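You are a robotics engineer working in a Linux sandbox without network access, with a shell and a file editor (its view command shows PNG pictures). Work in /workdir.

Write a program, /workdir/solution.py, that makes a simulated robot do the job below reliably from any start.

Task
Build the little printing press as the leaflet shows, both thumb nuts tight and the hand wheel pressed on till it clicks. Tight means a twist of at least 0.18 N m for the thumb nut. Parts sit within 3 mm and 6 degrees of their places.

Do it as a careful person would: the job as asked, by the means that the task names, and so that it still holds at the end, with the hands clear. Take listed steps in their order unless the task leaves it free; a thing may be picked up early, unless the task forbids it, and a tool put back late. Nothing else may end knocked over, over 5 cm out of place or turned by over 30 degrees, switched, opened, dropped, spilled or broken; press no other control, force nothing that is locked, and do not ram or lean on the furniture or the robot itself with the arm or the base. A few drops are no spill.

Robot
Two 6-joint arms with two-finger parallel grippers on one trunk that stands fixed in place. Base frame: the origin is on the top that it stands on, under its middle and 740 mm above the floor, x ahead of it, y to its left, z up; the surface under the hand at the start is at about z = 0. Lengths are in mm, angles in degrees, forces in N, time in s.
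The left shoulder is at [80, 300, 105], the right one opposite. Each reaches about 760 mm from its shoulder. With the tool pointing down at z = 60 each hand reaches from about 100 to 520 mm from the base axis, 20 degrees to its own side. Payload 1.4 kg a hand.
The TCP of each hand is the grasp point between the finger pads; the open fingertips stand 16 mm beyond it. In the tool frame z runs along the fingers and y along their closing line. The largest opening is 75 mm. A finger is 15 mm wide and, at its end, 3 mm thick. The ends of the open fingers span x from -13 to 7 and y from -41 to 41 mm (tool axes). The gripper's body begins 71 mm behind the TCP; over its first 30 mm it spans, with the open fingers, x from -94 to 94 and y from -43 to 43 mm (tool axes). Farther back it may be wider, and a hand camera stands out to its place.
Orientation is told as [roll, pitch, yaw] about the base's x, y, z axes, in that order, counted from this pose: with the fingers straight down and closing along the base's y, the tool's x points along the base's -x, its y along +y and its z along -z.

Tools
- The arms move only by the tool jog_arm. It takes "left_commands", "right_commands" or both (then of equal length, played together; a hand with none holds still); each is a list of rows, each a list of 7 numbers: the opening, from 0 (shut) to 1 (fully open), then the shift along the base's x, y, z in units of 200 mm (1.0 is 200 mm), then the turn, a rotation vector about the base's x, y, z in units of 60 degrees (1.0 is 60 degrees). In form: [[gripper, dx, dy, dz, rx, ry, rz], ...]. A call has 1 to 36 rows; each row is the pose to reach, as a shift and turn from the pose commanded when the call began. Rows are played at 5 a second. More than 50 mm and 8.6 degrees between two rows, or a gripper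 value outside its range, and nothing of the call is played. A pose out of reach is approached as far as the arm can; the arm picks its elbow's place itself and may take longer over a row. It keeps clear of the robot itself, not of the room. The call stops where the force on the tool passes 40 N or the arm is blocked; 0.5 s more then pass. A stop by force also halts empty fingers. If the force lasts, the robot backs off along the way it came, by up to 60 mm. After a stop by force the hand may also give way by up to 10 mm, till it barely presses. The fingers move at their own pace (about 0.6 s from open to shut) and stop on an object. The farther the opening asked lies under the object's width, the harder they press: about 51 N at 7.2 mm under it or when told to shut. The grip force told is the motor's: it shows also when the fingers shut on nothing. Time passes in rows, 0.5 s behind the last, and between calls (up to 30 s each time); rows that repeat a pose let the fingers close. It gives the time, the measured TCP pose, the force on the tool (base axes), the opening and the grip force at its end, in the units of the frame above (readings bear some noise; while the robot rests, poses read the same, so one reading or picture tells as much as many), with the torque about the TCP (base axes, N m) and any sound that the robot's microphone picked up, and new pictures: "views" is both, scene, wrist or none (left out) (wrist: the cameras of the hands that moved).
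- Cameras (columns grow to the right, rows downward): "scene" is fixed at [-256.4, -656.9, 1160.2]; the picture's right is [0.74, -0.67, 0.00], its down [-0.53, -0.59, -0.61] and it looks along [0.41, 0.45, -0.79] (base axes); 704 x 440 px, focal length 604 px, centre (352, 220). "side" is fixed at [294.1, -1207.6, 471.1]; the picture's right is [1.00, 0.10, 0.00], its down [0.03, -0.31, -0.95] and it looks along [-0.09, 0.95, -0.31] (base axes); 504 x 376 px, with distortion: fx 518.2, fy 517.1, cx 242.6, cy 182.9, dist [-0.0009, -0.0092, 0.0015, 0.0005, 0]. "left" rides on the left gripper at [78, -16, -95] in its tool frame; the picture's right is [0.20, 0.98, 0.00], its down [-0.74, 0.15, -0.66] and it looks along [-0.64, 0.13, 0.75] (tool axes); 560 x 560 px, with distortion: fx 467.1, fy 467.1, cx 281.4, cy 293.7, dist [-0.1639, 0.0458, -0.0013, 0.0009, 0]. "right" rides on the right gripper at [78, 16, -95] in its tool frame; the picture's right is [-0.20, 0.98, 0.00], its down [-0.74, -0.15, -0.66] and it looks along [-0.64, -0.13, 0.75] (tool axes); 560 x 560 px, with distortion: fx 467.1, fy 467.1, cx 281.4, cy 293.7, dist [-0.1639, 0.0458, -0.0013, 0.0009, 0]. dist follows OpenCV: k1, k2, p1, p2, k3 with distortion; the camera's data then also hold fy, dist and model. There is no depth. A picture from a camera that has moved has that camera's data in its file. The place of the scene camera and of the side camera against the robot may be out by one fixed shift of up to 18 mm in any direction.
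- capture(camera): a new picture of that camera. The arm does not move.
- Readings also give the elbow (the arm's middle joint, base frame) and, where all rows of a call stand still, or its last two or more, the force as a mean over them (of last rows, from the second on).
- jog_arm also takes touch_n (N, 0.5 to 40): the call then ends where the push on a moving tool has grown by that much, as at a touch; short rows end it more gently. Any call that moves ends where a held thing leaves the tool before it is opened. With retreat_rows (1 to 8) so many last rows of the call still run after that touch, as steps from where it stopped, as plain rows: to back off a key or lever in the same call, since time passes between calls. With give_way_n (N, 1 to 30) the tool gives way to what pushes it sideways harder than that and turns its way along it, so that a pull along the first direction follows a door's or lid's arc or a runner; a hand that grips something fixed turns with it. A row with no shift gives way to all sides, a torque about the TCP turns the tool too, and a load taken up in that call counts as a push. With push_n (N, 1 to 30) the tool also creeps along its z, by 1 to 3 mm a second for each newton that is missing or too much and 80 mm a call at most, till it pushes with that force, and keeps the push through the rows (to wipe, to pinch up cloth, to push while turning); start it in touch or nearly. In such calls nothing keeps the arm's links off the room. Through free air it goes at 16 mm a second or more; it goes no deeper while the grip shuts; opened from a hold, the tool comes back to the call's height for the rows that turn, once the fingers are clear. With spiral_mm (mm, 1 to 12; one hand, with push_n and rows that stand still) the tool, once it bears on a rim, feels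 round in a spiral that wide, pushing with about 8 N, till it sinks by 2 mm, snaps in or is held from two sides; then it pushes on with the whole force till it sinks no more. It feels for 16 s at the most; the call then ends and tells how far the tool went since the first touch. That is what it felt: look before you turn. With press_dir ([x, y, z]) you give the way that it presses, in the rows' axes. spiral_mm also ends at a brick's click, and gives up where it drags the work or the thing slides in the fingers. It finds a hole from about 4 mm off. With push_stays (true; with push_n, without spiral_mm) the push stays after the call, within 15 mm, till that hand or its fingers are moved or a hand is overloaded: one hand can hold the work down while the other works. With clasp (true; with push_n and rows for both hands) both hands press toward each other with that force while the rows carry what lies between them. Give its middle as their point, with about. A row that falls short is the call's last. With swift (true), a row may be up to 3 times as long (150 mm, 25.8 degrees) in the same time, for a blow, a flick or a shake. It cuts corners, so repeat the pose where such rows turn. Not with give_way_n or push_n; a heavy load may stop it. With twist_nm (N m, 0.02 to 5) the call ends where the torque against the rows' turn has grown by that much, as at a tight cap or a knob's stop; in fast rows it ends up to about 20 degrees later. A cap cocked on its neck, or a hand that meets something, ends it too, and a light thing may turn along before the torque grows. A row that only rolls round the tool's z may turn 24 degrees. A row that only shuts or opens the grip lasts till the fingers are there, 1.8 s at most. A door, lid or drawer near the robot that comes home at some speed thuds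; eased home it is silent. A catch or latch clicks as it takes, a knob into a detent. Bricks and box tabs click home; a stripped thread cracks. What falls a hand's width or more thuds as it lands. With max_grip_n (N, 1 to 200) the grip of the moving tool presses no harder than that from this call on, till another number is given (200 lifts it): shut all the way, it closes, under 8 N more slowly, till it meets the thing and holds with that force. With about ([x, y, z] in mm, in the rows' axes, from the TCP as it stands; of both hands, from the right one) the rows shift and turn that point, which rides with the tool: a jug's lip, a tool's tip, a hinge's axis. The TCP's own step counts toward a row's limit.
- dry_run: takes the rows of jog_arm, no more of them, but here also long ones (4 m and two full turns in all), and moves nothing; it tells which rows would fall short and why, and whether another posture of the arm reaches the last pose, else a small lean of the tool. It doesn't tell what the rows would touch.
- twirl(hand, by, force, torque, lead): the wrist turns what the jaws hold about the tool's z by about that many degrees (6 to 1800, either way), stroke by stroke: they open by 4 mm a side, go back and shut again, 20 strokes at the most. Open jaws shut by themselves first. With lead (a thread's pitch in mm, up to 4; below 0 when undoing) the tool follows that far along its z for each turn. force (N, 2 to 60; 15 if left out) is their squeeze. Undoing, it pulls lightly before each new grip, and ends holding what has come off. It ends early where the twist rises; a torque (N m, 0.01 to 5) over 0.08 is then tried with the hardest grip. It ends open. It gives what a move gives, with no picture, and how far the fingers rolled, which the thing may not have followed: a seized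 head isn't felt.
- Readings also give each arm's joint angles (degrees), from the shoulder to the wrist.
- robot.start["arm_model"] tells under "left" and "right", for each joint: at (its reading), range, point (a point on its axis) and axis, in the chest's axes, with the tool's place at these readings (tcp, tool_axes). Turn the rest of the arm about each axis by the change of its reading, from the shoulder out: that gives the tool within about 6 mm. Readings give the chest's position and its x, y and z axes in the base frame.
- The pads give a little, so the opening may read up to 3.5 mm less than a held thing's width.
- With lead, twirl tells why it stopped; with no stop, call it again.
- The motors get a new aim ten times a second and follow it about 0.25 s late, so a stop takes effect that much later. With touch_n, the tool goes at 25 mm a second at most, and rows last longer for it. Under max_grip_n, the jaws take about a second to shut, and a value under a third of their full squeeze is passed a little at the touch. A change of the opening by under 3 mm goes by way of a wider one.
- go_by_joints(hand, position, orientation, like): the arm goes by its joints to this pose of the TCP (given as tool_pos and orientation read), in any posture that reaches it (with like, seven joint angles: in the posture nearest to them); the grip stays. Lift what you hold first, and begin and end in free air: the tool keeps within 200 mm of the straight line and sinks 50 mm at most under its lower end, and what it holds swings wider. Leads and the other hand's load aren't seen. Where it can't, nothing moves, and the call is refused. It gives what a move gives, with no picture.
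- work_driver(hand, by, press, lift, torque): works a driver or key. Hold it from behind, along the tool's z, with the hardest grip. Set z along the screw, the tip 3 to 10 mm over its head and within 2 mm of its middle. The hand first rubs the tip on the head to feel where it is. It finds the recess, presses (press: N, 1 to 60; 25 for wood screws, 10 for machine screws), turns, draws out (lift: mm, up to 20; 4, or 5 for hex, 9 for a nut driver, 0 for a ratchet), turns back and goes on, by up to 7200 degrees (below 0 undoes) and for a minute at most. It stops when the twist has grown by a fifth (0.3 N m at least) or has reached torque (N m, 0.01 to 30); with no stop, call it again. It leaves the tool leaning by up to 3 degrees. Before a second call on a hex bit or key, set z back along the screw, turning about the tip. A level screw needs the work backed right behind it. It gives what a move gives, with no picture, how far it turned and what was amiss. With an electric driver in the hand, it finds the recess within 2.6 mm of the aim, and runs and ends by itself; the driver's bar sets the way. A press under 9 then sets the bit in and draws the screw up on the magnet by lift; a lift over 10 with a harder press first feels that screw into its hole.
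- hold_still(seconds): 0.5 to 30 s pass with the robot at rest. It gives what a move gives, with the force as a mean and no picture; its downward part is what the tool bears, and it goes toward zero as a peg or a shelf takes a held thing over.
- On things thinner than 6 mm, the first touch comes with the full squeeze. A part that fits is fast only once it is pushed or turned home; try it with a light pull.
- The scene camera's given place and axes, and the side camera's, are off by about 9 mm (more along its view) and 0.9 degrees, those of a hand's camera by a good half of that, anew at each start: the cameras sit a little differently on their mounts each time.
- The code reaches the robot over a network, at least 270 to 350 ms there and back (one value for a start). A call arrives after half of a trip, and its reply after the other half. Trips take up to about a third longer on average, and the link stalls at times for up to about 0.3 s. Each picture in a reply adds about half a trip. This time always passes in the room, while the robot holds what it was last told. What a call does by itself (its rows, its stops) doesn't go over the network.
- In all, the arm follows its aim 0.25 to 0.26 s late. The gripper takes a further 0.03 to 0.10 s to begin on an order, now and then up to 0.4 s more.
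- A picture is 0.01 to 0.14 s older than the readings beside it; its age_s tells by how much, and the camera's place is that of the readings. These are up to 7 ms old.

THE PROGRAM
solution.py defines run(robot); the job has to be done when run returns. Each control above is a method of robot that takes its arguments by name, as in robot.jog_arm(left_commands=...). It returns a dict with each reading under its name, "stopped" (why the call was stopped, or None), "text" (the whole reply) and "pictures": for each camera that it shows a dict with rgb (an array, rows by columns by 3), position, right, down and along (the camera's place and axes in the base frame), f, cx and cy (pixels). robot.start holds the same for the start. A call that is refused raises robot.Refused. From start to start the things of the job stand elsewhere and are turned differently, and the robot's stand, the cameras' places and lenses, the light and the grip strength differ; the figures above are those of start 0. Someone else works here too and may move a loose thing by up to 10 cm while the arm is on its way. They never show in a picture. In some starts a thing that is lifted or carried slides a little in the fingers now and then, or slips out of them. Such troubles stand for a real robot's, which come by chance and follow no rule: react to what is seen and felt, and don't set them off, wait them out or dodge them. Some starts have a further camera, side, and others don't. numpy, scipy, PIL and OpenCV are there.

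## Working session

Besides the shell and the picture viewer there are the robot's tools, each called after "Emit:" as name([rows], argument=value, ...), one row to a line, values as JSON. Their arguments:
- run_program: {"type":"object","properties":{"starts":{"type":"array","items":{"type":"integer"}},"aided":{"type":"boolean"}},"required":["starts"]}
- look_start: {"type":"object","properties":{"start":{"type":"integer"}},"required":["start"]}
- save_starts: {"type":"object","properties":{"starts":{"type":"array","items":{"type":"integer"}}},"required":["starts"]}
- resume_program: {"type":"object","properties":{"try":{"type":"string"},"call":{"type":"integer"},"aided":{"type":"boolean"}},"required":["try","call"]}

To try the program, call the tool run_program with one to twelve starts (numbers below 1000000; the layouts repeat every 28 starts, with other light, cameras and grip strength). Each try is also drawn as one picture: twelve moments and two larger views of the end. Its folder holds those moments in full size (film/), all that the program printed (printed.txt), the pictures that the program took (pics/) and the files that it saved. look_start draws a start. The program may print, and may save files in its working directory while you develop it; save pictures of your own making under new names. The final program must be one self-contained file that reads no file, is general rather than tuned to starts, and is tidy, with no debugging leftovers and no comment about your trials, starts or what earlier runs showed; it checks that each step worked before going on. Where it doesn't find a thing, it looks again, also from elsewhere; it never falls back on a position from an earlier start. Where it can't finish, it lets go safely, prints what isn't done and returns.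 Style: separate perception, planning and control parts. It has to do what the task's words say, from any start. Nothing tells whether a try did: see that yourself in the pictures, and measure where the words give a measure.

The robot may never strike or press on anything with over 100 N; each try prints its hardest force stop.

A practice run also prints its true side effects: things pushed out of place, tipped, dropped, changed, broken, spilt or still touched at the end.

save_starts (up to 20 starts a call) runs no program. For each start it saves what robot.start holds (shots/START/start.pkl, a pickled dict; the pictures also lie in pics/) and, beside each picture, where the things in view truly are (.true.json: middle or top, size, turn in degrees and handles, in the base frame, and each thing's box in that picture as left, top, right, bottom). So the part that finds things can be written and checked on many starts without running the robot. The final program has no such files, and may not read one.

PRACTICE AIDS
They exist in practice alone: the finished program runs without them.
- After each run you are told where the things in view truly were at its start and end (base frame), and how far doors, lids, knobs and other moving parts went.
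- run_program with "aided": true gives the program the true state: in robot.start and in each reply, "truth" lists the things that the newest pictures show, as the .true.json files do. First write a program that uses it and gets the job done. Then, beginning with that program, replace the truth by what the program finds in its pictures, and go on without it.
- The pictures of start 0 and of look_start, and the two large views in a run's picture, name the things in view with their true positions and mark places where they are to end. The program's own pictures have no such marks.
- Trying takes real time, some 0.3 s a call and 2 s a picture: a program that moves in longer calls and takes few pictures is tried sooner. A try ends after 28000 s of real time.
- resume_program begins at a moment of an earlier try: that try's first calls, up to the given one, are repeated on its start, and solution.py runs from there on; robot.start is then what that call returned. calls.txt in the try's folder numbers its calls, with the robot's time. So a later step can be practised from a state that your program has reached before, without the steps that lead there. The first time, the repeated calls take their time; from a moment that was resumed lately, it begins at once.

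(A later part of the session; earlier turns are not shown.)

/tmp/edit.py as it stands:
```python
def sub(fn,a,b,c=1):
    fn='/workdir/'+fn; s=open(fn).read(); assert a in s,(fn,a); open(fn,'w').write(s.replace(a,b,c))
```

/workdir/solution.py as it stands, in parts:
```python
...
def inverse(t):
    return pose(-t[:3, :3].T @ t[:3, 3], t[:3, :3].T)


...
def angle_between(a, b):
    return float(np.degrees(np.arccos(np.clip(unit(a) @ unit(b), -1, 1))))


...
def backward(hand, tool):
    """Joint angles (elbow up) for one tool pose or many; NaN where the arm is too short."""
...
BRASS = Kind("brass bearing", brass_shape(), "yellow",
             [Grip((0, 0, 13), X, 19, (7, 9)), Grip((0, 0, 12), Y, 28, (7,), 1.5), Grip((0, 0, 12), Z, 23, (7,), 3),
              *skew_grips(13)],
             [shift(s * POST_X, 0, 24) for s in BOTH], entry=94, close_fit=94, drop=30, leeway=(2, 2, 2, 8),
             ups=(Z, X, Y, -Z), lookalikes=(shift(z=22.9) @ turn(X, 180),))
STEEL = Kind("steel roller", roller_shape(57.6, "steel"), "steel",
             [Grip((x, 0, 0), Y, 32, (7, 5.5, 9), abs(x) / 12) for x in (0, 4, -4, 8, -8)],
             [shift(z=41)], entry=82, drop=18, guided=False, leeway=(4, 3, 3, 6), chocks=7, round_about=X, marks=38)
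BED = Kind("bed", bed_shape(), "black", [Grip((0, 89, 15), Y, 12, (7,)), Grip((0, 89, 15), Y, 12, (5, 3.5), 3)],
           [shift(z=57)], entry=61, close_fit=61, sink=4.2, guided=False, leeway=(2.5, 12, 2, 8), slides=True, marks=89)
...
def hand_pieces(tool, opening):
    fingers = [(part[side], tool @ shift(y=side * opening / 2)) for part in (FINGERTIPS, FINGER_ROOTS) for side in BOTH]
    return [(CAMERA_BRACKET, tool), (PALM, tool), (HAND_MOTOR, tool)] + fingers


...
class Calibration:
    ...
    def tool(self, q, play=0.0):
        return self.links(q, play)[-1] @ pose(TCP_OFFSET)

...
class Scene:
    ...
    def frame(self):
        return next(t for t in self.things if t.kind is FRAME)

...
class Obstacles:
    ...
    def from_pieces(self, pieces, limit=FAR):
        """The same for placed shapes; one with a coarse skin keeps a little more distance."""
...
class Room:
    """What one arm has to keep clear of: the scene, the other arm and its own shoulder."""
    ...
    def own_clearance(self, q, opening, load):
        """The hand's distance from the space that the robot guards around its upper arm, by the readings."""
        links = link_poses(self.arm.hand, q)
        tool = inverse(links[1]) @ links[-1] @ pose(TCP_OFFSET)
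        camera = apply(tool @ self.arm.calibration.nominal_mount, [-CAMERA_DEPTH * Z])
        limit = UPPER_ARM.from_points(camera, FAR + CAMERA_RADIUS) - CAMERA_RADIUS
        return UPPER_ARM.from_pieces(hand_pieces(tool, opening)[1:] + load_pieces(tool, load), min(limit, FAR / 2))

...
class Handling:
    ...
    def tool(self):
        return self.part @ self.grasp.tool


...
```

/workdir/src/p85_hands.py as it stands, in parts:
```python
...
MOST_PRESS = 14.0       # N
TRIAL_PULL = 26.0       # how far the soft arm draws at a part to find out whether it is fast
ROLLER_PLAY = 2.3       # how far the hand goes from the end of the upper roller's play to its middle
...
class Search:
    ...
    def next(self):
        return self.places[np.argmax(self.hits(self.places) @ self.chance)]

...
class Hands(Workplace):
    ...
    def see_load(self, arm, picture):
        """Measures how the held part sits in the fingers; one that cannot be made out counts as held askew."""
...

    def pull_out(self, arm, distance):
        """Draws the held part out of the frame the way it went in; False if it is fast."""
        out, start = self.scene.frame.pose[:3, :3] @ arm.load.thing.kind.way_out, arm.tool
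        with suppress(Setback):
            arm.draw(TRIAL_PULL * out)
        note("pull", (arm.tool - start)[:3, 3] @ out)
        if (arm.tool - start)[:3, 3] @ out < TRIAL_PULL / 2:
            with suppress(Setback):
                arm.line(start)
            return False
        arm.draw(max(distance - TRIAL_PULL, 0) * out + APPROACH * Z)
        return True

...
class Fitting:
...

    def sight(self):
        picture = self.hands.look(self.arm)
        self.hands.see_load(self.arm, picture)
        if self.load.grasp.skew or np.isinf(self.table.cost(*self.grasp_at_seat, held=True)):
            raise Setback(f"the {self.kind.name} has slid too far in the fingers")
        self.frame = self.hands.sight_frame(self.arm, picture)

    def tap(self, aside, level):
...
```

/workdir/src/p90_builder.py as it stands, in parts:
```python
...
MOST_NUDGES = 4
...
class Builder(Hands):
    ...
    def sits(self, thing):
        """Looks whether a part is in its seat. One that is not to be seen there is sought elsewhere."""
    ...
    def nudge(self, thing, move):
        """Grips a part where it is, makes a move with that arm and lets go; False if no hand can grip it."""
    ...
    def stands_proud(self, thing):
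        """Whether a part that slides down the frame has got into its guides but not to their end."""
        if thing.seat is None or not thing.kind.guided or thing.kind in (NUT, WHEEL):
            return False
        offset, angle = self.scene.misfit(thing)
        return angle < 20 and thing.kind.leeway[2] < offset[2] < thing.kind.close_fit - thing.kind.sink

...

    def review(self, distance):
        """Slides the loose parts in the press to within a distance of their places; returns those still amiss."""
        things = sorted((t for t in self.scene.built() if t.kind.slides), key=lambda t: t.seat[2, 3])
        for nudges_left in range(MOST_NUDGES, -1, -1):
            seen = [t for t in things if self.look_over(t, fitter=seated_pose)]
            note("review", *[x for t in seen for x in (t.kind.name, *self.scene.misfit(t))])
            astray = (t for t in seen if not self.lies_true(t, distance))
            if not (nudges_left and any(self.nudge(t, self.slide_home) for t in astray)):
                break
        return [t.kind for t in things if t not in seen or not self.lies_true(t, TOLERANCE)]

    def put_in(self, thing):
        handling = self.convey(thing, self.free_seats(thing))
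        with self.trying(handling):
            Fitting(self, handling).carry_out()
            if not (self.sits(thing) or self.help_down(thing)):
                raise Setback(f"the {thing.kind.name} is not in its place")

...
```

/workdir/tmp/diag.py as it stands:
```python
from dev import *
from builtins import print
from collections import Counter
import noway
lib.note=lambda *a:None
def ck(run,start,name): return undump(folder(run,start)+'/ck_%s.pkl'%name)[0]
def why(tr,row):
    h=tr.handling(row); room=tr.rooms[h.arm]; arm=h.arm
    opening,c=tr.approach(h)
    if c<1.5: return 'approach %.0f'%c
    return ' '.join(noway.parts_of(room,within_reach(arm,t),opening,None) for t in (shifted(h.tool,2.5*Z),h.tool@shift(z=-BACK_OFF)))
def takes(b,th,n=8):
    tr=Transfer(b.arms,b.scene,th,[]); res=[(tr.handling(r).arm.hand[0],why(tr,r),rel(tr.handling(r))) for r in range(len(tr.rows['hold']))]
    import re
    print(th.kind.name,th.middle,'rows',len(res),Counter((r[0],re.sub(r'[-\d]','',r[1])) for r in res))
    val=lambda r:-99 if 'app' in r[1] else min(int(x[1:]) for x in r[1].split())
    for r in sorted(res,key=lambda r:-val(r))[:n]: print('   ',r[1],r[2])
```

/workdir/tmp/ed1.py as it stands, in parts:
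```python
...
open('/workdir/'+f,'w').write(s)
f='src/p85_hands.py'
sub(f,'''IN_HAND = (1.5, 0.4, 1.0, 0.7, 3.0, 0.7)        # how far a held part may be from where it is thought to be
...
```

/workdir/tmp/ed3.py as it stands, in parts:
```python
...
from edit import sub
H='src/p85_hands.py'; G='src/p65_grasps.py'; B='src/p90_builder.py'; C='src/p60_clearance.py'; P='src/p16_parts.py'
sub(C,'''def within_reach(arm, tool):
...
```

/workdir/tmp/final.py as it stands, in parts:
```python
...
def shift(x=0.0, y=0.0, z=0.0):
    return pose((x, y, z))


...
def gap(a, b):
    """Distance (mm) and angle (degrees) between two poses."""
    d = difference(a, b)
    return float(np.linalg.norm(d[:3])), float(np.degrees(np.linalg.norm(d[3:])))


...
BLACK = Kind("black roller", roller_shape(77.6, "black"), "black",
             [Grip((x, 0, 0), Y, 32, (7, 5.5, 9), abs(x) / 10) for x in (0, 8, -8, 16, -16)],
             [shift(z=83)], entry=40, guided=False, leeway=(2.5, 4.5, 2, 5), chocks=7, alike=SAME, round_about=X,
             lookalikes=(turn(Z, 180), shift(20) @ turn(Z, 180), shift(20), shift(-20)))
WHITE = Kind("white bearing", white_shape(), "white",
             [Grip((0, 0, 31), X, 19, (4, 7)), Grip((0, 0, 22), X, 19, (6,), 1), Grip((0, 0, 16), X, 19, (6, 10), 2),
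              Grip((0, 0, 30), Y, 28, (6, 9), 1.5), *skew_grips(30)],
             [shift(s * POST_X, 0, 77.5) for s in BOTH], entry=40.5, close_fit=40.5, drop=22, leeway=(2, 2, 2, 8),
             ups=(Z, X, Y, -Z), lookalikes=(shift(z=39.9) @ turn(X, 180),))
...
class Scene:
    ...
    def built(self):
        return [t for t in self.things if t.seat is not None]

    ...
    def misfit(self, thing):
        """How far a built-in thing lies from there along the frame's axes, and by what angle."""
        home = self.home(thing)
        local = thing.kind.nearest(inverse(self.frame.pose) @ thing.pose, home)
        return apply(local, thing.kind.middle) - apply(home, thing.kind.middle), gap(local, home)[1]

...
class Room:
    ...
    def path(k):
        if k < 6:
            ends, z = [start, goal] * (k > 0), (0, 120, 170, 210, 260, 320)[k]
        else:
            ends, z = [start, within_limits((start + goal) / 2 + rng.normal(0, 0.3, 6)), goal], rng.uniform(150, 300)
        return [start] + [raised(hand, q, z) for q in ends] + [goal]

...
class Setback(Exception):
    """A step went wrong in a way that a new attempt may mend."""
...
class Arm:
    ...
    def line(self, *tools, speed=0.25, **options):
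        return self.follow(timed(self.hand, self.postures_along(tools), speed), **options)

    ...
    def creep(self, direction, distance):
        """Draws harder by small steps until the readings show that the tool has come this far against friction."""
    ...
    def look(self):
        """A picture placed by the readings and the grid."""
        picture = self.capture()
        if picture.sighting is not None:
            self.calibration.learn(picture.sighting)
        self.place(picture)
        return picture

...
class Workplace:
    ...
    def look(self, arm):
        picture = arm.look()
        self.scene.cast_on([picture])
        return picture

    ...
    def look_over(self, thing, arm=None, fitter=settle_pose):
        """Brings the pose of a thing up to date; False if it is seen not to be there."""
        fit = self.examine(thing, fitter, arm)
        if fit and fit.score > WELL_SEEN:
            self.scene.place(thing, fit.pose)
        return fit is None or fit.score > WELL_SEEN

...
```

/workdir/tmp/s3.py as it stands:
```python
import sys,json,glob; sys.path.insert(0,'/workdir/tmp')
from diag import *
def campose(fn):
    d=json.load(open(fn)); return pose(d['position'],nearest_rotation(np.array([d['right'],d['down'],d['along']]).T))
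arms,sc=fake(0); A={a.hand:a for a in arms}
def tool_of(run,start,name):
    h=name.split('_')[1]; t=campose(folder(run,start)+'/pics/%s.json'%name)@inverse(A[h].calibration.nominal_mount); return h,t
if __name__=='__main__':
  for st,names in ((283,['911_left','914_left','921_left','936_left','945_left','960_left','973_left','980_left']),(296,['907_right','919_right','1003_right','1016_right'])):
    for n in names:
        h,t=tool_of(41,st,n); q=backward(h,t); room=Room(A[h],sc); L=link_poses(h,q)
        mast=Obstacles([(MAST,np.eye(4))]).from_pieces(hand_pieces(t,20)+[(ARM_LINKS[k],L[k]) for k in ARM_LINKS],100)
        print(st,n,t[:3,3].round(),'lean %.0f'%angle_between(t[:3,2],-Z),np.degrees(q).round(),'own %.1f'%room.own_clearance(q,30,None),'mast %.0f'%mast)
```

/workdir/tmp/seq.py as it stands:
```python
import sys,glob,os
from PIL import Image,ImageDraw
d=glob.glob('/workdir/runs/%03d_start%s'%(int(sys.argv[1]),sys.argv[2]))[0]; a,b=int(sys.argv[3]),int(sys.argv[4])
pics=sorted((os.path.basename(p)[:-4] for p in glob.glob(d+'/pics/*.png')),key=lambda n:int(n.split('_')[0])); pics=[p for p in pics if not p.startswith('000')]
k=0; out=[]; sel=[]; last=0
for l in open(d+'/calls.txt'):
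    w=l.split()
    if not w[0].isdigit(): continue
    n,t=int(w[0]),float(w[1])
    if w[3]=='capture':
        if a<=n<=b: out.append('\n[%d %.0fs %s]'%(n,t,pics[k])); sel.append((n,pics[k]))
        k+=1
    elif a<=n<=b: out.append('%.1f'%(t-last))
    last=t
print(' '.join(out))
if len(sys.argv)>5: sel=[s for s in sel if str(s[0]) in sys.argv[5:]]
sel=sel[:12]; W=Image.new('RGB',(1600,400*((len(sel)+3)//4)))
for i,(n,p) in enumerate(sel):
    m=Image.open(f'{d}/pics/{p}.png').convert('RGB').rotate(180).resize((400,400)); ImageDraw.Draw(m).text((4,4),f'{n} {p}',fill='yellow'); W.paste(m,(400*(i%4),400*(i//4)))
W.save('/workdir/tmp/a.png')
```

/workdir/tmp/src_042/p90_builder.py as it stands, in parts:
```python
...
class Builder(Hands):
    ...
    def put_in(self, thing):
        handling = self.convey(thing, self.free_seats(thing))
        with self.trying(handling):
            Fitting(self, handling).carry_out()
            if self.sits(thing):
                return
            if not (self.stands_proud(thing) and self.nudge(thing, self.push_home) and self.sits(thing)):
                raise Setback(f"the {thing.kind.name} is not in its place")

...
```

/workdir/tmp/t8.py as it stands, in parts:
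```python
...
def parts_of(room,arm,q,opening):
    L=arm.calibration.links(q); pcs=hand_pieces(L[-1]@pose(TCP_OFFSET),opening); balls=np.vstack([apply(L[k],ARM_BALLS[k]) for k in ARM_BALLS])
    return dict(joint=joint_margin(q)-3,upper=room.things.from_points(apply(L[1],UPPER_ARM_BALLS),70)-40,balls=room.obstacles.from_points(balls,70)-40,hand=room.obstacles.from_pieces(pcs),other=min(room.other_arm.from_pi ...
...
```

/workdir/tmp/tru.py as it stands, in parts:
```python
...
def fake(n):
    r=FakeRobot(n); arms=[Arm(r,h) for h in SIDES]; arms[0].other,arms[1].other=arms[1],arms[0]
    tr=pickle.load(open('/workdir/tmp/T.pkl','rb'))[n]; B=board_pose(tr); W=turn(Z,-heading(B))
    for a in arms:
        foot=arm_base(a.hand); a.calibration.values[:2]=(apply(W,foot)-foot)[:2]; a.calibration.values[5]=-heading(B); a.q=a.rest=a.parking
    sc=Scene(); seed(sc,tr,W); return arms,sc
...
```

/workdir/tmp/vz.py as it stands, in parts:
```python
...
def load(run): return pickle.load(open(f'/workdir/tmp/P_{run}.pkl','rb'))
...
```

```bash
cd /workdir/tmp && export OMP_NUM_THREADS=1 && cat > s7.py <<'E'
from s3 import *
arms,sc=fake(328%28); A={a.hand:a for a in arms}; F=sc.frame.pose
for kind in (BRASS,STEEL,BED):
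    for t,seat in zip([t for t in sc.things if t.kind is kind],kind.seats): t.seat=seat; t.pose=F@seat
for n in ['315_left','324_left','326_left','333_left','381_left','385_left']:
    h,t=tool_of(42,328,n); q=backward(h,t); arm=A[h]; room=Room(arm,sc); W=arm.calibration.tool(q)
    print(n,t[:3,3].round(),'inframe',(inverse(F)@W)[:3,3].round(),'cam',(inverse(F)@W@arm.calibration.mount)[:3,3].round(),'lean %.0f'%angle_between(t[:3,2],-Z),np.degrees(q).round(),'own %.1f'%room.own_clearance(q,56,None),noway.parts_of(room,q,56,None),[round(room.things.from_pieces([p],80)) for p in hand_pieces(W,56)])
    print((inverse(F)@W)[:3,:3].round(2).T.tolist())
E
python3 s7.py; cd ..; sed -n '/^MAST/,/^def lowest_point/p' solution.py | head -70; grep -n "^HOVER\|^APPROACH\|^BACK_OFF\|^MOST_BIAS\|^SPARE_DROP" solution.py
```

```text
315_left [312. 335.  50.] inframe [149. 245.  44.] cam [ 31. 252.  80.] lean 34 [  8. -23. 144.  26.   3.  11.] own 15.0 h15 [80, 80, 80, 15, 18, 37, 40]
[[-0.81, 0.2, -0.55], [0.2, 0.98, 0.05], [0.55, -0.07, -0.84]]
324_left [336. 337.  61.] inframe [173. 244.  55.] cam [ 55. 253.  92.] lean 33 [ 10. -17. 137.  27.   6.  11.] own 15.0 h27 [80, 80, 80, 27, 27, 49, 50]
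[[-0.82, 0.18, -0.55], [0.2, 0.98, 0.01], [0.54, -0.1, -0.84]]
326_left [247. 149. 169.] inframe [ 56.  73. 162.] cam [ 19. 187. 195.] lean 36 [-37. -30. 121.  55.  12.  36.] own 15.0 h27 [80, 80, 80, 27, 37, 46, 56]
[[0.0, 0.84, -0.54], [0.97, 0.13, 0.2], [0.24, -0.53, -0.82]]
333_left [250. 142. 144.] inframe [ 58.  66. 137.] cam [ 24. 184. 156.] lean 42 [-34. -35. 131.  44.  17.  38.] own 15.0 h15 [68, 67, 80, 15, 34, 28, 40]
[[0.04, 0.77, -0.63], [0.97, 0.12, 0.21], [0.24, -0.62, -0.75]]
381_left [217.  28. 168.] inframe [  8. -42. 160.] cam [  2.  54. 238.] lean 13 [-60.   9.  84.  76.   7.  25.] own 15.0 h18 [80, 80, 80, 25, 18, 47, 36]
[[0.07, 0.98, -0.2], [1.0, -0.07, -0.02], [-0.04, -0.2, -0.98]]
385_left [218.  29. 148.] inframe [ 10. -41. 140.] cam [  4.  55. 218.] lean 12 [-60.   8.  90.  72.   6.  25.] own 15.0 h9 [62, 72, 80, 17, 9, 27, 16]
[[0.07, 0.98, -0.2], [1.0, -0.08, -0.01], [-0.03, -0.2, -0.98]]
MAST = Shape([cylinder(2, 53, (0, 55)), cylinder(2, 45, (0, 115)),
              cylinder(2, 25, (0, 600)).moved(shift(z=100) @ turn(Y, -20))], step=50)
TABLE = block(600, 600, (-20, 0))


def finger_pieces(tool, opening):
    return [(FINGERS[side], tool @ shift(y=side * opening / 2)) for side in BOTH]


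def hand_pieces(tool, opening):
    fingers = [(part[side], tool @ shift(y=side * opening / 2)) for part in (FINGERTIPS, FINGER_ROOTS) for side in BOTH]
    return [(CAMERA_BRACKET, tool), (PALM, tool), (HAND_MOTOR, tool)] + fingers


def load_pieces(tool, load):
    """The placed shape of a load, which is a shape and its pose in the tool frame, or None."""
    return [(load[0], tool @ load[1])] if load else []


# =============================================================================
# PERCEPTION: pictures and the grid of the work board
# =============================================================================

GRID_PITCH = 50.0
BOARD_TOP = 6.0


class Picture:
    """One picture, its lens and the camera's pose (right, down, along) in the world."""

    def __init__(self, data):
        self.rgb = np.ascontiguousarray(data["rgb"])
        self.height, self.width = self.rgb.shape[:2]
        self.focal = np.array([data["f"], data.get("fy", data["f"])], float)
        self.centre = np.array([data["cx"], data["cy"]], float) - 0.5
        self.dist = np.array(data.get("dist", np.zeros(5)), float)
        axes = np.array([data["right"], data["down"], data["along"]], float).T
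        self.pose = pose(data["position"], nearest_rotation(axes))
        self.blocked = np.zeros((self.height, self.width), bool)
        self.occluders = []
        self.grey = np.zeros(3)         # the log colour that the board has for this camera

    @property
    def smooth(self):
        return smoothed(self)

    @property
    def log(self):
        return np.log(self.smooth + 10)

    def pixels(self, points):
        """Pixels of points given in the camera's frame; far outside for those not in view."""
        z = np.maximum(points[..., 2], 1e-3)
        x, y = points[..., 0] / z, points[..., 1] / z
        k1, k2, p1, p2, k3 = self.dist
        r2 = np.minimum(x * x + y * y, 4.0)
        s = 1 + r2 * (k1 + r2 * (k2 + r2 * k3))
        u = x * s + 2 * p1 * x * y + p2 * (r2 + 2 * x * x)
        v = y * s + p1 * (r2 + 2 * y * y) + 2 * p2 * x * y
        return np.clip(np.stack([u, v], -1) * self.focal + self.centre, -5000, 5000)

    def project(self, points):
        return self.pixels(apply(inverse(self.pose), points))

    def rays(self, pixels):
        """Rays in the camera's frame, with z = 1."""
        k = np.array([[self.focal[0], 0, self.centre[0]], [0, self.focal[1], self.centre[1]], [0, 0, 1]])
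        flat = np.asarray(pixels, float).reshape(-1, 1, 2)
        xy = cv2.undistortPointsIter(flat, k, self.dist, None, None, (cv2.TERM_CRITERIA_COUNT, 12, 0))
        return np.c_[xy.reshape(-1, 2), np.ones(len(flat))]
1864:HOVER = 6.0             # distance before the close fit at which a part is lined up
1865:APPROACH = 19.0         # height over that place at which the way to a seat begins
1866:BACK_OFF = 40.0         # length of the straight way to a grasp
1869:SPARE_DROP = 3.0
2283:MOST_BIAS = np.radians(3.5)
```

```bash
cd /workdir && python3 tmp/seq.py 42 331 560 1330 | awk '{print $1,$2,$3,NF-3}' | tr '\n' ' ' | cut -c1-5000
```

```text
1.1 1.1 2.0 10 [573 1180s 631_left] 1 [575 1185s 633_left] 1 [577 1189s 635_left] 2 [580 1198s 639_left] 1 [582 1203s 641_left] 1 [584 1208s 643_left] 3 [588 1219s 647_right] 25 [614 1256s 673_right] 1 [616 1261s 676_right] 1 [618 1266s 678_right] 1 [620 1270s 680_right] 3 [624 1282s 684_left] 26 [651 1325s 711_left] 1 [653 1329s 714_left] 1 [655 1334s 716_left] 1 [657 1338s 718_left] 2 [660 1347s 721_right] 1 [662 1352s 723_right] 2 [665 1361s 726_right] 8 [674 1376s 735_right] 1 [676 1384s 737_right] 3 [680 1397s 741_left] 1 [682 1401s 744_left] 2 [685 1413s 747_right] 5 [691 1422s 753_right] 34 [726 1494s 789_right] 34 [761 1567s 825_right] 34 [796 1639s 861_right] 34 [831 1712s 896_right] 34 [866 1785s 932_right] 5 [872 1802s 938_left] 1 [874 1805s 940_left] 2 [877 1817s 944_right] 6 [884 1829s 951_right] 34 [919 1902s 986_right] 34 [954 1975s 1022_right] 34 [989 2048s 1058_right] 34 [1024 2120s 1093_right] 34 [1059 2193s 1129_right] 5 [1065 2210s 1135_left] 1 [1067 2214s 1137_left] 2 [1070 2227s 1140_right] 9 [1080 2250s 1151_left] 2 [1083 2259s 1154_left] 2 [1086 2266s 1157_left] 6 [1093 2279s 1164_left] 2 [1096 2289s 1167_left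] 5 [1102 2297s 1173_left] 10 [1113 2321s 1184_left] 1 [1115 2325s 1186_left] 3 [1119 2337s 1190_right] 1 [1121 2341s 1192_right] 3 [1125 2354s 1196_left] 10 [1136 2371s 1208_left] 1 [1138 2378s 1210_left] 2 [1141 2382s 1213_left] 20 [1162 2425s 1234_left] 1 [1164 2430s 1236_left] 2 [1167 2438s 1239_left] 63 [1231 2712s 1305_left] 1 [1233 2716s 1307_left] 1 [1235 2722s 1309_left] 1 [1237 2728s 1311_left] 2 [1240 2735s 1314_left] 6 [1247 2747s 1321_left] 2 [1250 2758s 1325_left] 5 [1256 2766s 1331_left] 22 [1279 2822s 1354_left] 1 [1281 2825s 1356_left] 2 [1284 2835s 1359_left] 46 
```

View /workdir/runs/042_start331/film.png

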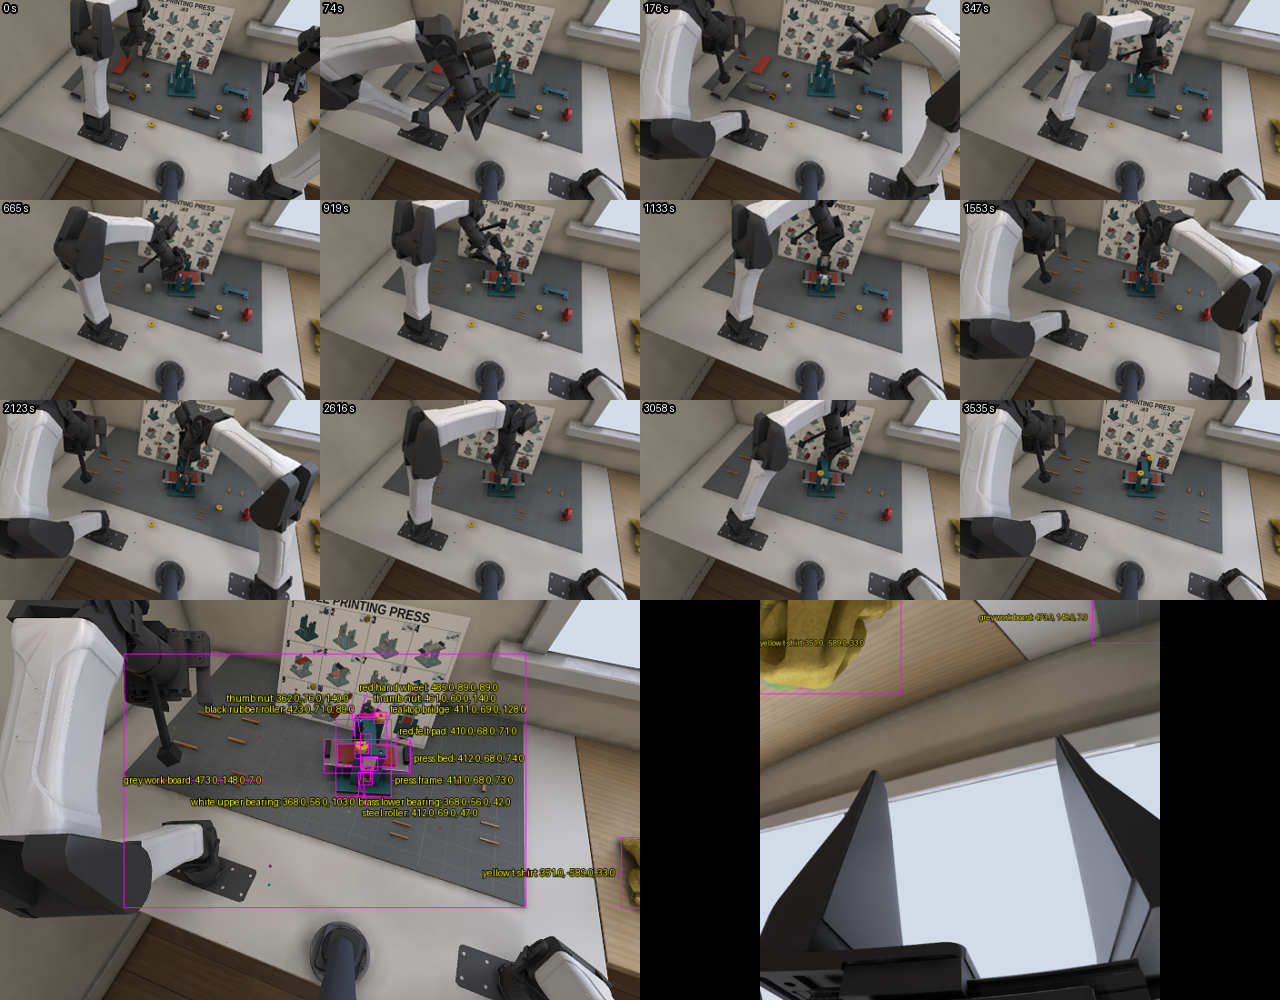

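```bash
cd /workdir && python3 tmp/seq.py 42 324 620 1010 | cut -c1-700 | awk 'NF>28 || 1' | tail -42; echo; python3 tmp/seq.py 42 352 640 990 | cut -c1-700 | awk 'NF>25'
```

```text
4.9 
[621 1494s 683_left] 3.4 3.3 
[624 1501s 686_left] 2.5 1.0 2.0 1.0 1.1 1.0 1.0 1.6 2.7 
[634 1515s 697_left] 8.4 1.5 
[637 1525s 700_left] 2.7 1.4 2.0 1.8 1.5 2.7 1.9 1.7 
[646 1541s 709_left] 6.6 2.3 
[649 1551s 712_left] 2.3 4.1 6.7 
[653 1564s 716_right] 2.4 1.2 1.2 1.3 2.1 1.5 1.7 2.6 1.7 
[663 1580s 726_right] 4.6 
[665 1585s 728_right] 2.2 1.0 1.1 1.1 
[670 1591s 733_right] 2.5 2.1 2.0 2.0 2.0 2.9 2.5 2.1 2.0 2.1 2.0 2.8 2.6 2.2 2.0 2.1 2.2 2.8 2.6 2.9 2.7 2.1 2.1 2.8 1.3 1.9 1.6 2.2 5.7 3.7 
[701 1664s 765_left] 5.8 
[703 1670s 767_left] 7.0 
[705 1677s 769_left] 2.7 3.0 6.8 
[709 1690s 774_right] 2.7 1.4 1.0 1.1 1.1 1.6 3.3 3.5 2.6 3.5 2.6 4.0 3.2 3.5 2.6 3.5 2.9 3.4 2.9 3.4 2.3 3.4 2.7 3.5 2.6 3.5 2.6 3.6 2.6 3.6 3.3 3.5 2.7 3.5 2.9 3.4 2.8 3.4 2.8 3.5 2.6 3.4 3.1 3.5 2.8 3.7 2.7 3.5 3.2 3.5 2.6 3.5 3.3 3.5 2.6 3.5 3.1 3.5 2.7 4.3 2.7 3.5 2.6 3.4 2.6 3.5 2.7 3.5 3.3 3.5 2.8 3.4 2.3 3.4 2.6 3.5 2.9 3.5 2.8 3.4 2.7 3.5 3.4 3.5 3.5 3.4 4.1 3.9 3.2 3.5 3.2 3.5 3.4 3.5 3.9 3.5 3.1 3.5 3.8 4.0 3.2 3.5 3.0 3.5 3.4 3.5 3.3 3.4 3.0 3.6 3.5 3.5 3.0 3.6 3.5 4.0 3.4 3.5 3.1 4.0 3.4 3.5 3.5 3.4 3.6 3.7 3.4 3.5 4.0 3.4 3.4 3.9 3.5 3.5 3.4 3.5 3.0 4.1 3.6 3.5 3.7 3.6 3.7 4.0 3.6 3.5 3.7 3.4 4.3 3.4 3.0 5.1 3.4 5.0 2.8 4.3 1.8 1.7 2.4 6.6 3.5 
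[871 2219s 941_left] 6.5 
[873 2225s 943_left] 7.4 
[875 2233s 945_left] 4.1 4.7 1.7 
[879 2244s 949_right] 3.5 
[881 2248s 951_right] 5.4 3.5 
[884 2257s 954_left] 5.8 
[886 2263s 956_left] 2.4 5.8 6.8 
[890 2278s 960_right] 2.6 1.4 1.3 1.2 1.1 1.6 1.3 1.5 2.9 1.5 2.0 1.6 2.4 6.6 3.5 
[906 2311s 977_left] 5.8 
[908 2317s 979_left] 7.1 
[910 2325s 981_left] 4.0 4.6 1.6 
[914 2335s 985_right] 4.5 
[916 2340s 987_right] 2.8 5.6 
[919 2349s 990_right] 2.5 2.1 1.4 1.6 2.8 1.5 
[926 2361s 997_right] 8.3 
[928 2370s 999_right] 2.8 1.4 1.1 2.0 1.8 1.7 2.7 6.9 1.4 
[938 2392s 1009_right] 3.9 
[940 2396s 1011_right] 7.3 
[942 2404s 1013_right] 2.5 6.7 
[945 2413s 1016_right] 2.5 1.2 2.1 1.0 1.6 2.8 1.4 
[953 2426s 1025_right] 8.6 1.5 
[956 2437s 1028_right] 2.2 1.3 
[959 2440s 1031_right] 2.0 1.0 
[962 2444s 1034_right] 2.4 2.0 2.2 2.1 2.0 3.2 2.7 2.1 2.0 2.1 2.0 3.3 2.6 3.2 2.7 2.0 3.3 2.2 1.3 1.0 1.1 
[984 2492s 1056_right] 2.5 2.1 2.1 2.0 3.3 2.6 2.0 2.1 2.0 2.0 3.3 2.5 2.1 2.1 2.1 2.1 3.2 2.6 2.1 2.1 3.2 2.3 1.2 
[1008 2546s 1081_right] 2.4 2.1

[687 1725s 750_right] 2.5 2.0 2.0 2.0 2.1 2.8 2.4 2.1 2.0 2.8 2.6 2.1 2.0 2.0 2.1 2.8 2.7 2.0 2.1 2.0 2.0 2.8 2.6 2.1 2.8 6.6 1.8 1.6 2.2 5.6 3.5 
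[725 1826s 789_right] 2.6 1.2 1.2 1.1 1.0 1.7 2.7 3.6 2.9 3.5 3.0 3.4 2.8 3.5 3.0 3.9 2.9 3.4 2.6 4.2 2.8 3.5 2.7 3.5 2.8 3.5 2.2 3.5 2.6 3.4 2.9 3.4 2.8 3.4 3.1 3.5 2.8 3.4 2.3 3.5 2.7 3.4 2.6 3.5 2.6 3.7 2.2 3.5 2.6 3.6 2.7 3.6 2.6 3.5 3.0 3.4 3.0 3.5 2.8 3.4 2.5 3.4 2.8 3.5 2.7 3.5 2.8 3.6 2.7 3.4 2.7 3.9 2.7 3.9 3.3 3.4 2.8 3.5 2.3 3.4 2.8 3.5 3.2 3.4 2.7 4.0 2.6 3.9 2.8 3.6 3.0 3.4 3.6 3.5 3.7 3.6 3.4 3.5 2.6 3.4 3.0 3.5 3.4 3.4 3.2 3.6 3.0 3.5 3.4 3.5 3.4 3.4 3.1 3.4 3.8 3.5 3.5 3.4 3.2 3.5 3.0 3.5 3.0 3.4 3.7 3.4 3.8 3.9 3.5 3.4 3.0 3.5 3.1 3.7 3.1 3.4 3.6 3.6 2.6 3.4 2.9 3.4 3.4 3.5 4.2 3.4 1.5 7.2 3.5 1.5 2.8 1.6 1.8 1.6 2.4 6.5 3.4 
```

```bash
cd /workdir && python3 tmp/seq.py 42 324 620 1010 701 703 705 709 871 873 875 884 886 906 908 910 > /dev/null;  python3 tmp/seq.py 42 352 890 935 | cut -c1-200
```

```text
2.1 
[891 2340s 959_left] 3.1 
[893 2343s 961_left] 5.4 
[895 2349s 964_left] 2.3 4.6 
[898 2356s 967_left] 2.7 2.1 1.2 7.6 3.3 1.6 1.9 1.6 2.7 3.2 5.0 1.7 
[911 2391s 980_right] 3.3 
[913 2395s 982_right] 5.1 
[915 2400s 984_right] 3.1 
[917 2404s 986_right] 2.8 5.4 
[920 2412s 989_right] 2.4 1.0 1.3 1.0 2.0 1.3 1.0 1.6 2.6 1.5 
[931 2428s 1000_right] 3.8 
[933 2433s 1002_right] 2.7 1.4
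```

View /workdir/tmp/a.png

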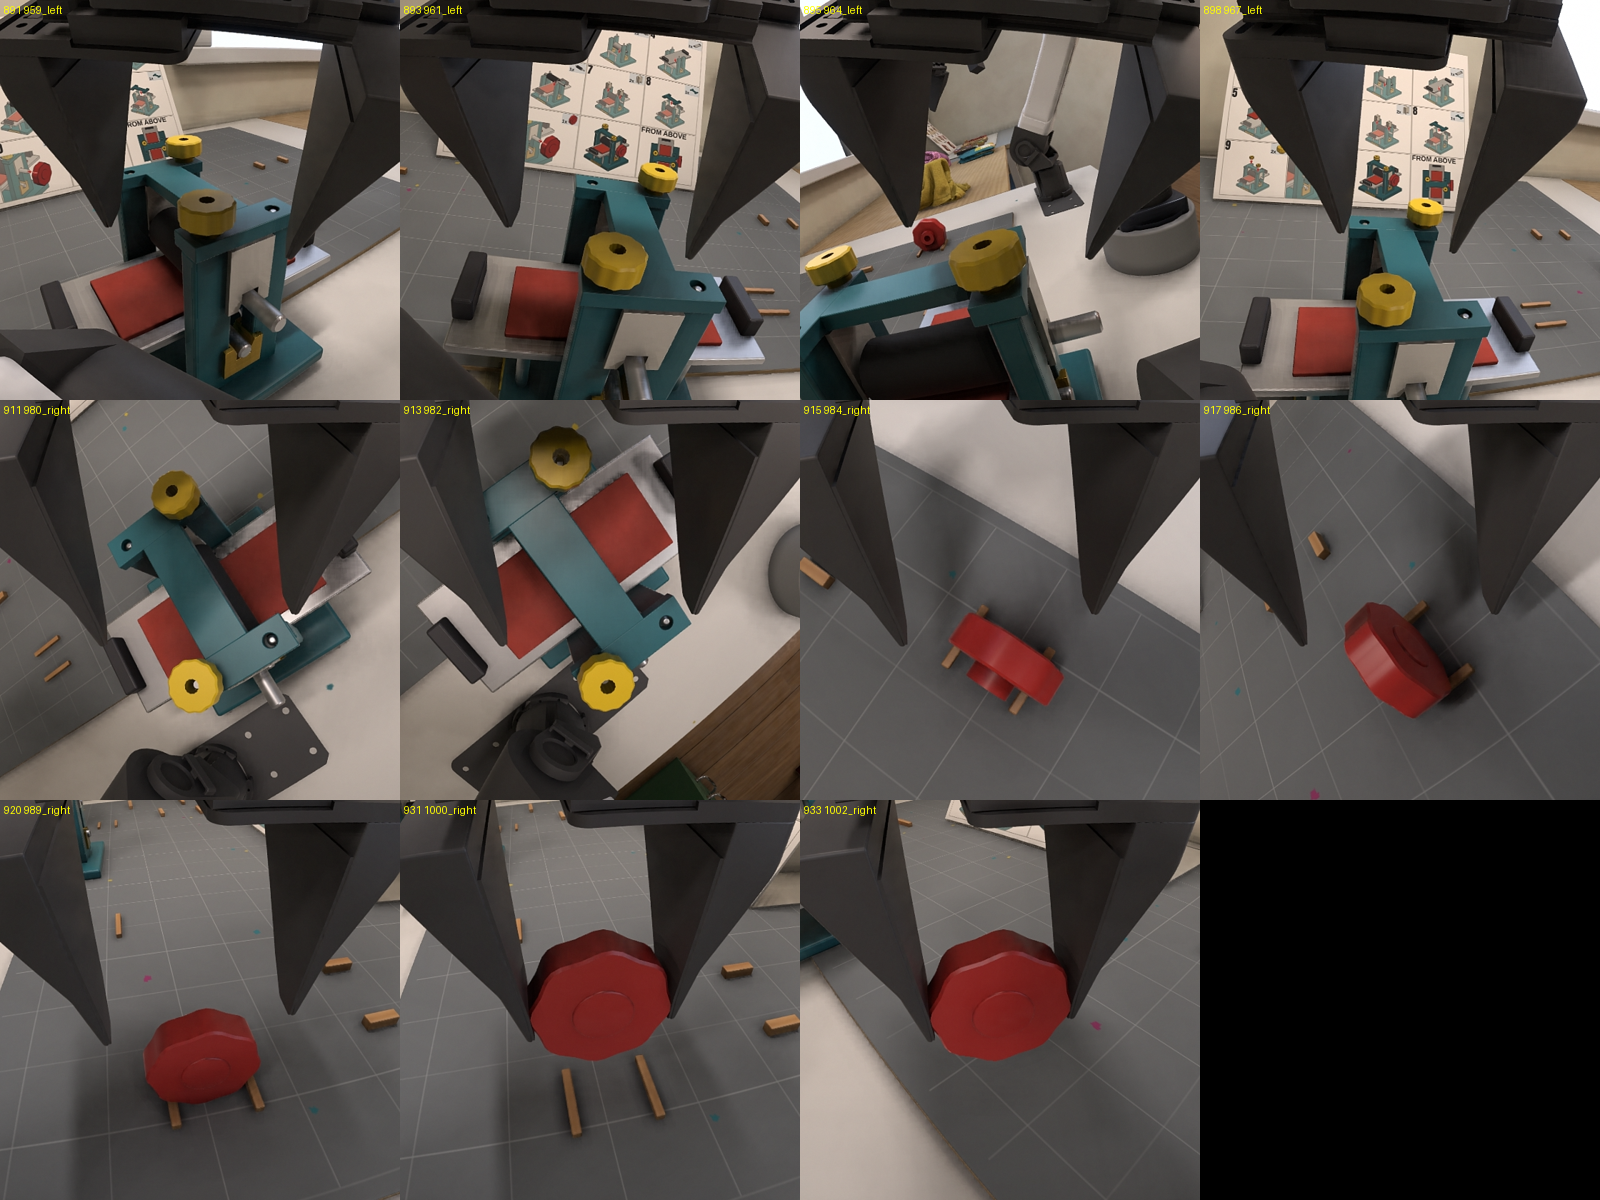

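```bash
cd /workdir && export OMP_NUM_THREADS=1 && rm -rf src && cp -r tmp/src_042 src && grep -n "def sight(self)" -A10 src/p85_hands.py && python3 - <<'E'
import sys; sys.path.insert(0,'tmp')
from edit import sub
sub('src/p85_hands.py','''    def pull_out(self, arm, distance):''','''    def draw_home(self, arm, frame):
        """Takes up the weight of a gripped roller and draws it along its axis to the middle of the frame."""
        offset = self.scene.misfit(arm.load.thing)[0][0]
        arm.line(shift(z=3) @ arm.aim, speed=0.1)
        arm.creep(-np.sign(offset) * frame[:3, 0], abs(offset))

    def pull_out(self, arm, distance):''')
sub('src/p90_builder.py','''    def review(self, distance):''','''    def centre_roller(self):
        """Brings the upper roller back if it is seen to have shifted along its axis; False if it is left alone."""
        roller = next(t for t in self.scene.built() if t.kind is BLACK)
        astray = self.look_over(roller, fitter=seated_pose) and 1 < abs(self.scene.misfit(roller)[0][0]) < 6
        drawn = astray and self.nudge(roller, self.draw_home)
        roller.pose = self.scene.frame.pose @ roller.seat
        return drawn

    def help_down(self, thing):
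        """Gets a part that stands proud into its seat. A white bearing may be held up by the end of its roller."""
        for _ in range(MOST_NUDGES if thing.kind is WHITE else 1):
            if not self.stands_proud(thing):
                break
            moved = (thing.kind is WHITE and self.centre_roller()) or self.nudge(thing, self.push_home)
            if moved and self.sits(thing):
                return True
        return False

    def review(self, distance):''')
sub('src/p90_builder.py','''            if self.sits(thing):
                return
            if not (self.stands_proud(thing) and self.nudge(thing, self.push_home) and self.sits(thing)):
''','''            if not (self.sits(thing) or self.help_down(thing)):
''')
sub('src/p85_hands.py','''    def sight(self):
        picture = self.hands.look(self.arm)
        self.hands.see_load(self.arm, picture)
''','''    def sight(self):
        picture = self.hands.look(self.arm)
        self.hands.see_load(self.arm, picture)
        if gap(self.arm.tool, self.arm.aim)[0] > HELD_UP:
            self.arm.line(self.arm.tool)
            raise Setback(f"the {self.kind.name} has met something on its way")
''')
sub('src/p85_hands.py','''TRIAL_PULL = ''','''HELD_UP = 25.0          # farther than the soft arm trails its aim in free air, even with a load
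TRIAL_PULL = ''')
E
python3 build.py && diff tmp/final.py tmp/solution_042.py; cp tmp/probe2.py solution.py
```

```text
264:    def sight(self):
265-        picture = self.hands.look(self.arm)
266-        self.hands.see_load(self.arm, picture)
267-        if self.load.grasp.skew or np.isinf(self.table.cost(*self.grasp_at_seat, held=True)):
268-            raise Setback(f"the {self.kind.name} has slid too far in the fingers")
269-        self.frame = self.hands.sight_frame(self.arm, picture)
270-
271-    def tap(self, aside, level):
272-        """Presses the part lightly against the opening; returns its position then."""
273-        arm, kind = self.arm, self.kind
274-        ready = self.tool_at(level + (5 if kind is WHEEL else 3), aside)
2709d2708
< HELD_UP = 25.0          # farther than the soft arm trails its aim in free air, even with a load
2845,2850d2843
<     def draw_home(self, arm, frame):
<         """Takes up the weight of a gripped roller and draws it along its axis to the middle of the frame."""
<         offset = self.scene.misfit(arm.load.thing)[0][0]
<         arm.line(shift(z=3) @ arm.aim, speed=0.1)
<         arm.creep(-np.sign(offset) * frame[:3, 0], abs(offset))
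< 
2961,2963d2953
<         if gap(self.arm.tool, self.arm.aim)[0] > HELD_UP:
<             self.arm.line(self.arm.tool)
<             raise Setback(f"the {self.kind.name} has met something on its way")
3231,3248d3220
<     def centre_roller(self):
<         """Brings the upper roller back if it is seen to have shifted along its axis; False if it is left alone."""
<         roller = next(t for t in self.scene.built() if t.kind is BLACK)
<         astray = self.look_over(roller, fitter=seated_pose) and 1 < abs(self.scene.misfit(roller)[0][0]) < 6
<         drawn = astray and self.nudge(roller, self.draw_home)
<         roller.pose = self.scene.frame.pose @ roller.seat
<         return drawn
< 
<     def help_down(self, thing):
<         """Gets a part that stands proud into its seat. A white bearing may be held up by the end of its roller."""
<         for _ in range(MOST_NUDGES if thing.kind is WHITE else 1):
<             if not self.stands_proud(thing):
<                 break
<             moved = (thing.kind is WHITE and self.centre_roller()) or self.nudge(thing, self.push_home)
<             if moved and self.sits(thing):
<                 return True
<         return False
< 
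3263c3235,3237
<             if not (self.sits(thing) or self.help_down(thing)):
---
>             if self.sits(thing):
>                 return
>             if not (self.stands_proud(thing) and self.nudge(thing, self.push_home) and self.sits(thing)):
```

Emit:
resume_program(try="042_start311", call=551, aided=true)

```text
start 311: the program ran to its end; ended at 1589 s after 150 calls; force stops 0; side effects: none; picture: runs/044_start311/film.png
truly, at the start (base frame, mm): press frame middle [300.0, 125.0, 73.0], turned 142.0 degrees; brass lower bearing middle [145.0, 283.0, 16.0], turned 102.0 degrees; white upper bearing middle [174.0, 71.0, 26.0], turned 89.0 degrees; brass lower bearing middle [448.0, 120.0, 18.0], turned 101.0 degrees; white upper bearing middle [322.0, -244.0, 26.0], turned -102.0 degrees; steel roller middle [231.0, 293.0, 22.0], turned -177.0 degrees; black rubber roller middle [253.0, -116.0, 22.0], turned -177.0 degrees; press bed middle [370.0, 495.0, 24.0], turned 140.0 degrees; red felt pad middle [377.0, 356.0, 16.0], turned -87.0 degrees; teal top bridge middle [437.0, -232.0, 18.0], turned -87.0 degrees; thumb nut middle [397.0, -105.0, 14.0], turned -10.0 degrees; thumb nut middle [218.0, -225.0, 14.0], turned -134.0 degrees; red hand wheel middle [316.0, -284.0, 33.0], turned 3.0 degrees; grey work board middle [430.0, 104.0, 7.0], turned -87.0 degrees; leaflet middle [588.0, 112.0, 139.0], turned -87.0 degrees; yellow t-shirt middle [351.0, -689.0, 33.0]
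truly, at the end (base frame, mm): press frame middle [299.0, 125.0, 73.0], turned 142.0 degrees; white upper bearing middle [263.0, 153.0, 103.0], turned -38.0 degrees; white upper bearing middle [336.0, 97.0, 103.0], turned -37.0 degrees; black rubber roller middle [292.0, 131.0, 89.0], turned 53.0 degrees; press bed middle [299.0, 125.0, 74.0], turned 143.0 degrees; red felt pad middle [300.0, 123.0, 71.0], turned -37.0 degrees; teal top bridge middle [437.0, -231.0, 18.0], turned -87.0 degrees; thumb nut middle [397.0, -105.0, 14.0], turned -10.0 degrees; thumb nut middle [218.0, -225.0, 14.0], turned -134.0 degrees; red hand wheel middle [315.0, -284.0, 33.0], turned 3.0 degrees; yellow t-shirt middle [351.0, -689.0, 33.0]; grey work board middle [430.0, 104.0, 7.0], turned -87.0 degrees
```

```bash
cd /workdir && cp tmp/solution_042.py solution.py; cut -c1-420 runs/044*/dev.txt | tail -50
```

```text
[3 1/3s] START white[-0.4,0.1,-0.5]/1/0 white[-1.0,0.1,19.5]/0/4 black[-4.4,-0.7,-0.0]/1/90 bed[0.0,0.0,0.1]/1/0 felt [-2.8,0.3,0.1]/1/0 bridg:loose thumb:loose thumb:loose hand :loose
[68 6/93s] [('frame', False), ('white bearing', True), ('brass bearing', True), ('white bearing', True), ('steel roller', True), ('black roller', True), ('bed', True), ('felt pad', True), ('bridge', False), ('thumb nut', False), ('thumb nut', False), ('hand wheel', False)]
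[72 7/99s]  p31 examine frame 2 0.69 755 [ 1.   0.6 -0.5 -0.1  0.1  0.4]
[76 7/104s]  p33 examine black roller 2 0.91 287 [ 2.1 -0.6 -0.  -0.1 -0.2  0.9]
[76 7/104s]  p33 sits [-3.9 -0.8 -0. ] 0.93
[76 7/104s] roller sits False (array([-3.92, -0.76, -0.05]), 0.9255727376085471)
[80 8/109s]  p35 examine white bearing 2 0.73 315 [ -1.7   2.3  -2.1   3.   -7.6 179.6]
[82 9/112s]  p36 examine white bearing 3 0.85 606 [ -0.7   1.2   0.2   0.9  -5.7 179.8]
[82 9/112s]  p36 sits [-0.6  0.5 19.6] 3.65
[82 9/112s] white sits False (array([-0.64,  0.47, 19.63]), 3.649411844955737)
[82 9/112s] CK proud call 82
[86 9/118s]  p38 examine black roller 2 0.89 258 [-0.1  0.1  0.3  0.3  0.3  0.1]
[88 10/121s]  p39 examine black roller 3 0.83 380 [-0.1  0.1  0.   0.2  0.2  0.1]
[88 11/122s]  p39 nudge l tcp[307. 129.  97.] lean15 w32 q[-35.   4. 106.  58.  -0.   3.] g[ 4.  0. -8.]
[91 11/126s]  p40 frame 0.67 257 [-0.   0.2 -0.2 -0.1  0.   0.2]
[96 11/131s]  p40 closed 31.1 32 [-0.1  0.  -1.5 -0.   0.2 -0.2]
[109 12/150s]  p42 examine white bearing 2 0.8 388 [  -0.2   -2.1  -17.6   -0.6    1.8 -179.8]
[109 12/150s]  p42 sits [-0.3  0.8  2.1] 2.45
[113 12/155s]  p44 examine black roller 2 0.9 248 [-1.5  1.3  0.2 -0.1 -0.1  0.9]
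[113 12/155s]  p44 nudge l tcp[302. 132.  98.] lean15 w32 q[-35.   2. 108.  57.  -0.   3.] g[ 4.  0. -8.]
[116 12/159s]  p45 frame 0.65 290 [-0.3 -0.5  0.2  0.   0.1  0. ]
[124 12/164s]  p45 closed 31.2 32 [ 0.3  0.8 -1.   0.   0.2  0. ]
[136 13/184s]  p47 examine white bearing 2 0.78 298 [   0.1    1.7   -2.     0.2   -3.8 -179.9]
[136 13/184s]  p47 sits [ 0.1 -0.   0.1] 0.23
[136 13/184s] help_down True (array([ 0.08, -0.02,  0.08]), 0.22758794418943962)
[138 13/186s] AFTER white[-0.4,0.1,-0.5]/0/0 brass[-0.4,-0.7,0.5]/0/0 white[-0.4,-0.7,-0.5]/1/0 steel[0.0,0.0,-0.0]/0/90 black[-0.8,-0.4,-0.0]/1/90 bed[0.0,0.0,0.1]/1/0 felt [-2.0,1.0,0.1]/1/0 bridg:loose thumb:loose thumb:loose hand :loose
[142 15/192s]  p49 examine bed 2 0.53 449 [-0.4 -0.6 -0.   0.4  0.2 -0.2]
[144 16/196s]  p50 examine bed 3 0.59 700 [-0.2 -0.8  0.3  0.4 -0.  -0.1]
[148 17/202s]  p52 examine felt pad 2 0.92 247 [ -1.1   0.2   0.2   0.2  -0.1 179.4]
[148 17/202s]  p52 review bed [-0.4  0.8  0.3] 0.95 felt pad [-1.7  0.5  0.2] 0.43
[148 17/202s] review []
[150 17/205s] END white[-0.4,0.1,-0.5]/0/0 brass[-0.4,-0.7,0.5]/0/0 white[-0.4,-0.7,-0.5]/1/0 steel[0.0,0.0,-0.0]/0/90 black[-0.8,-0.4,-0.0]/1/90 bed[0.0,0.0,0.1]/1/0 felt [-2.0,1.0,0.1]/1/0 bridg:loose thumb:loose thumb:loose hand :loose
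```

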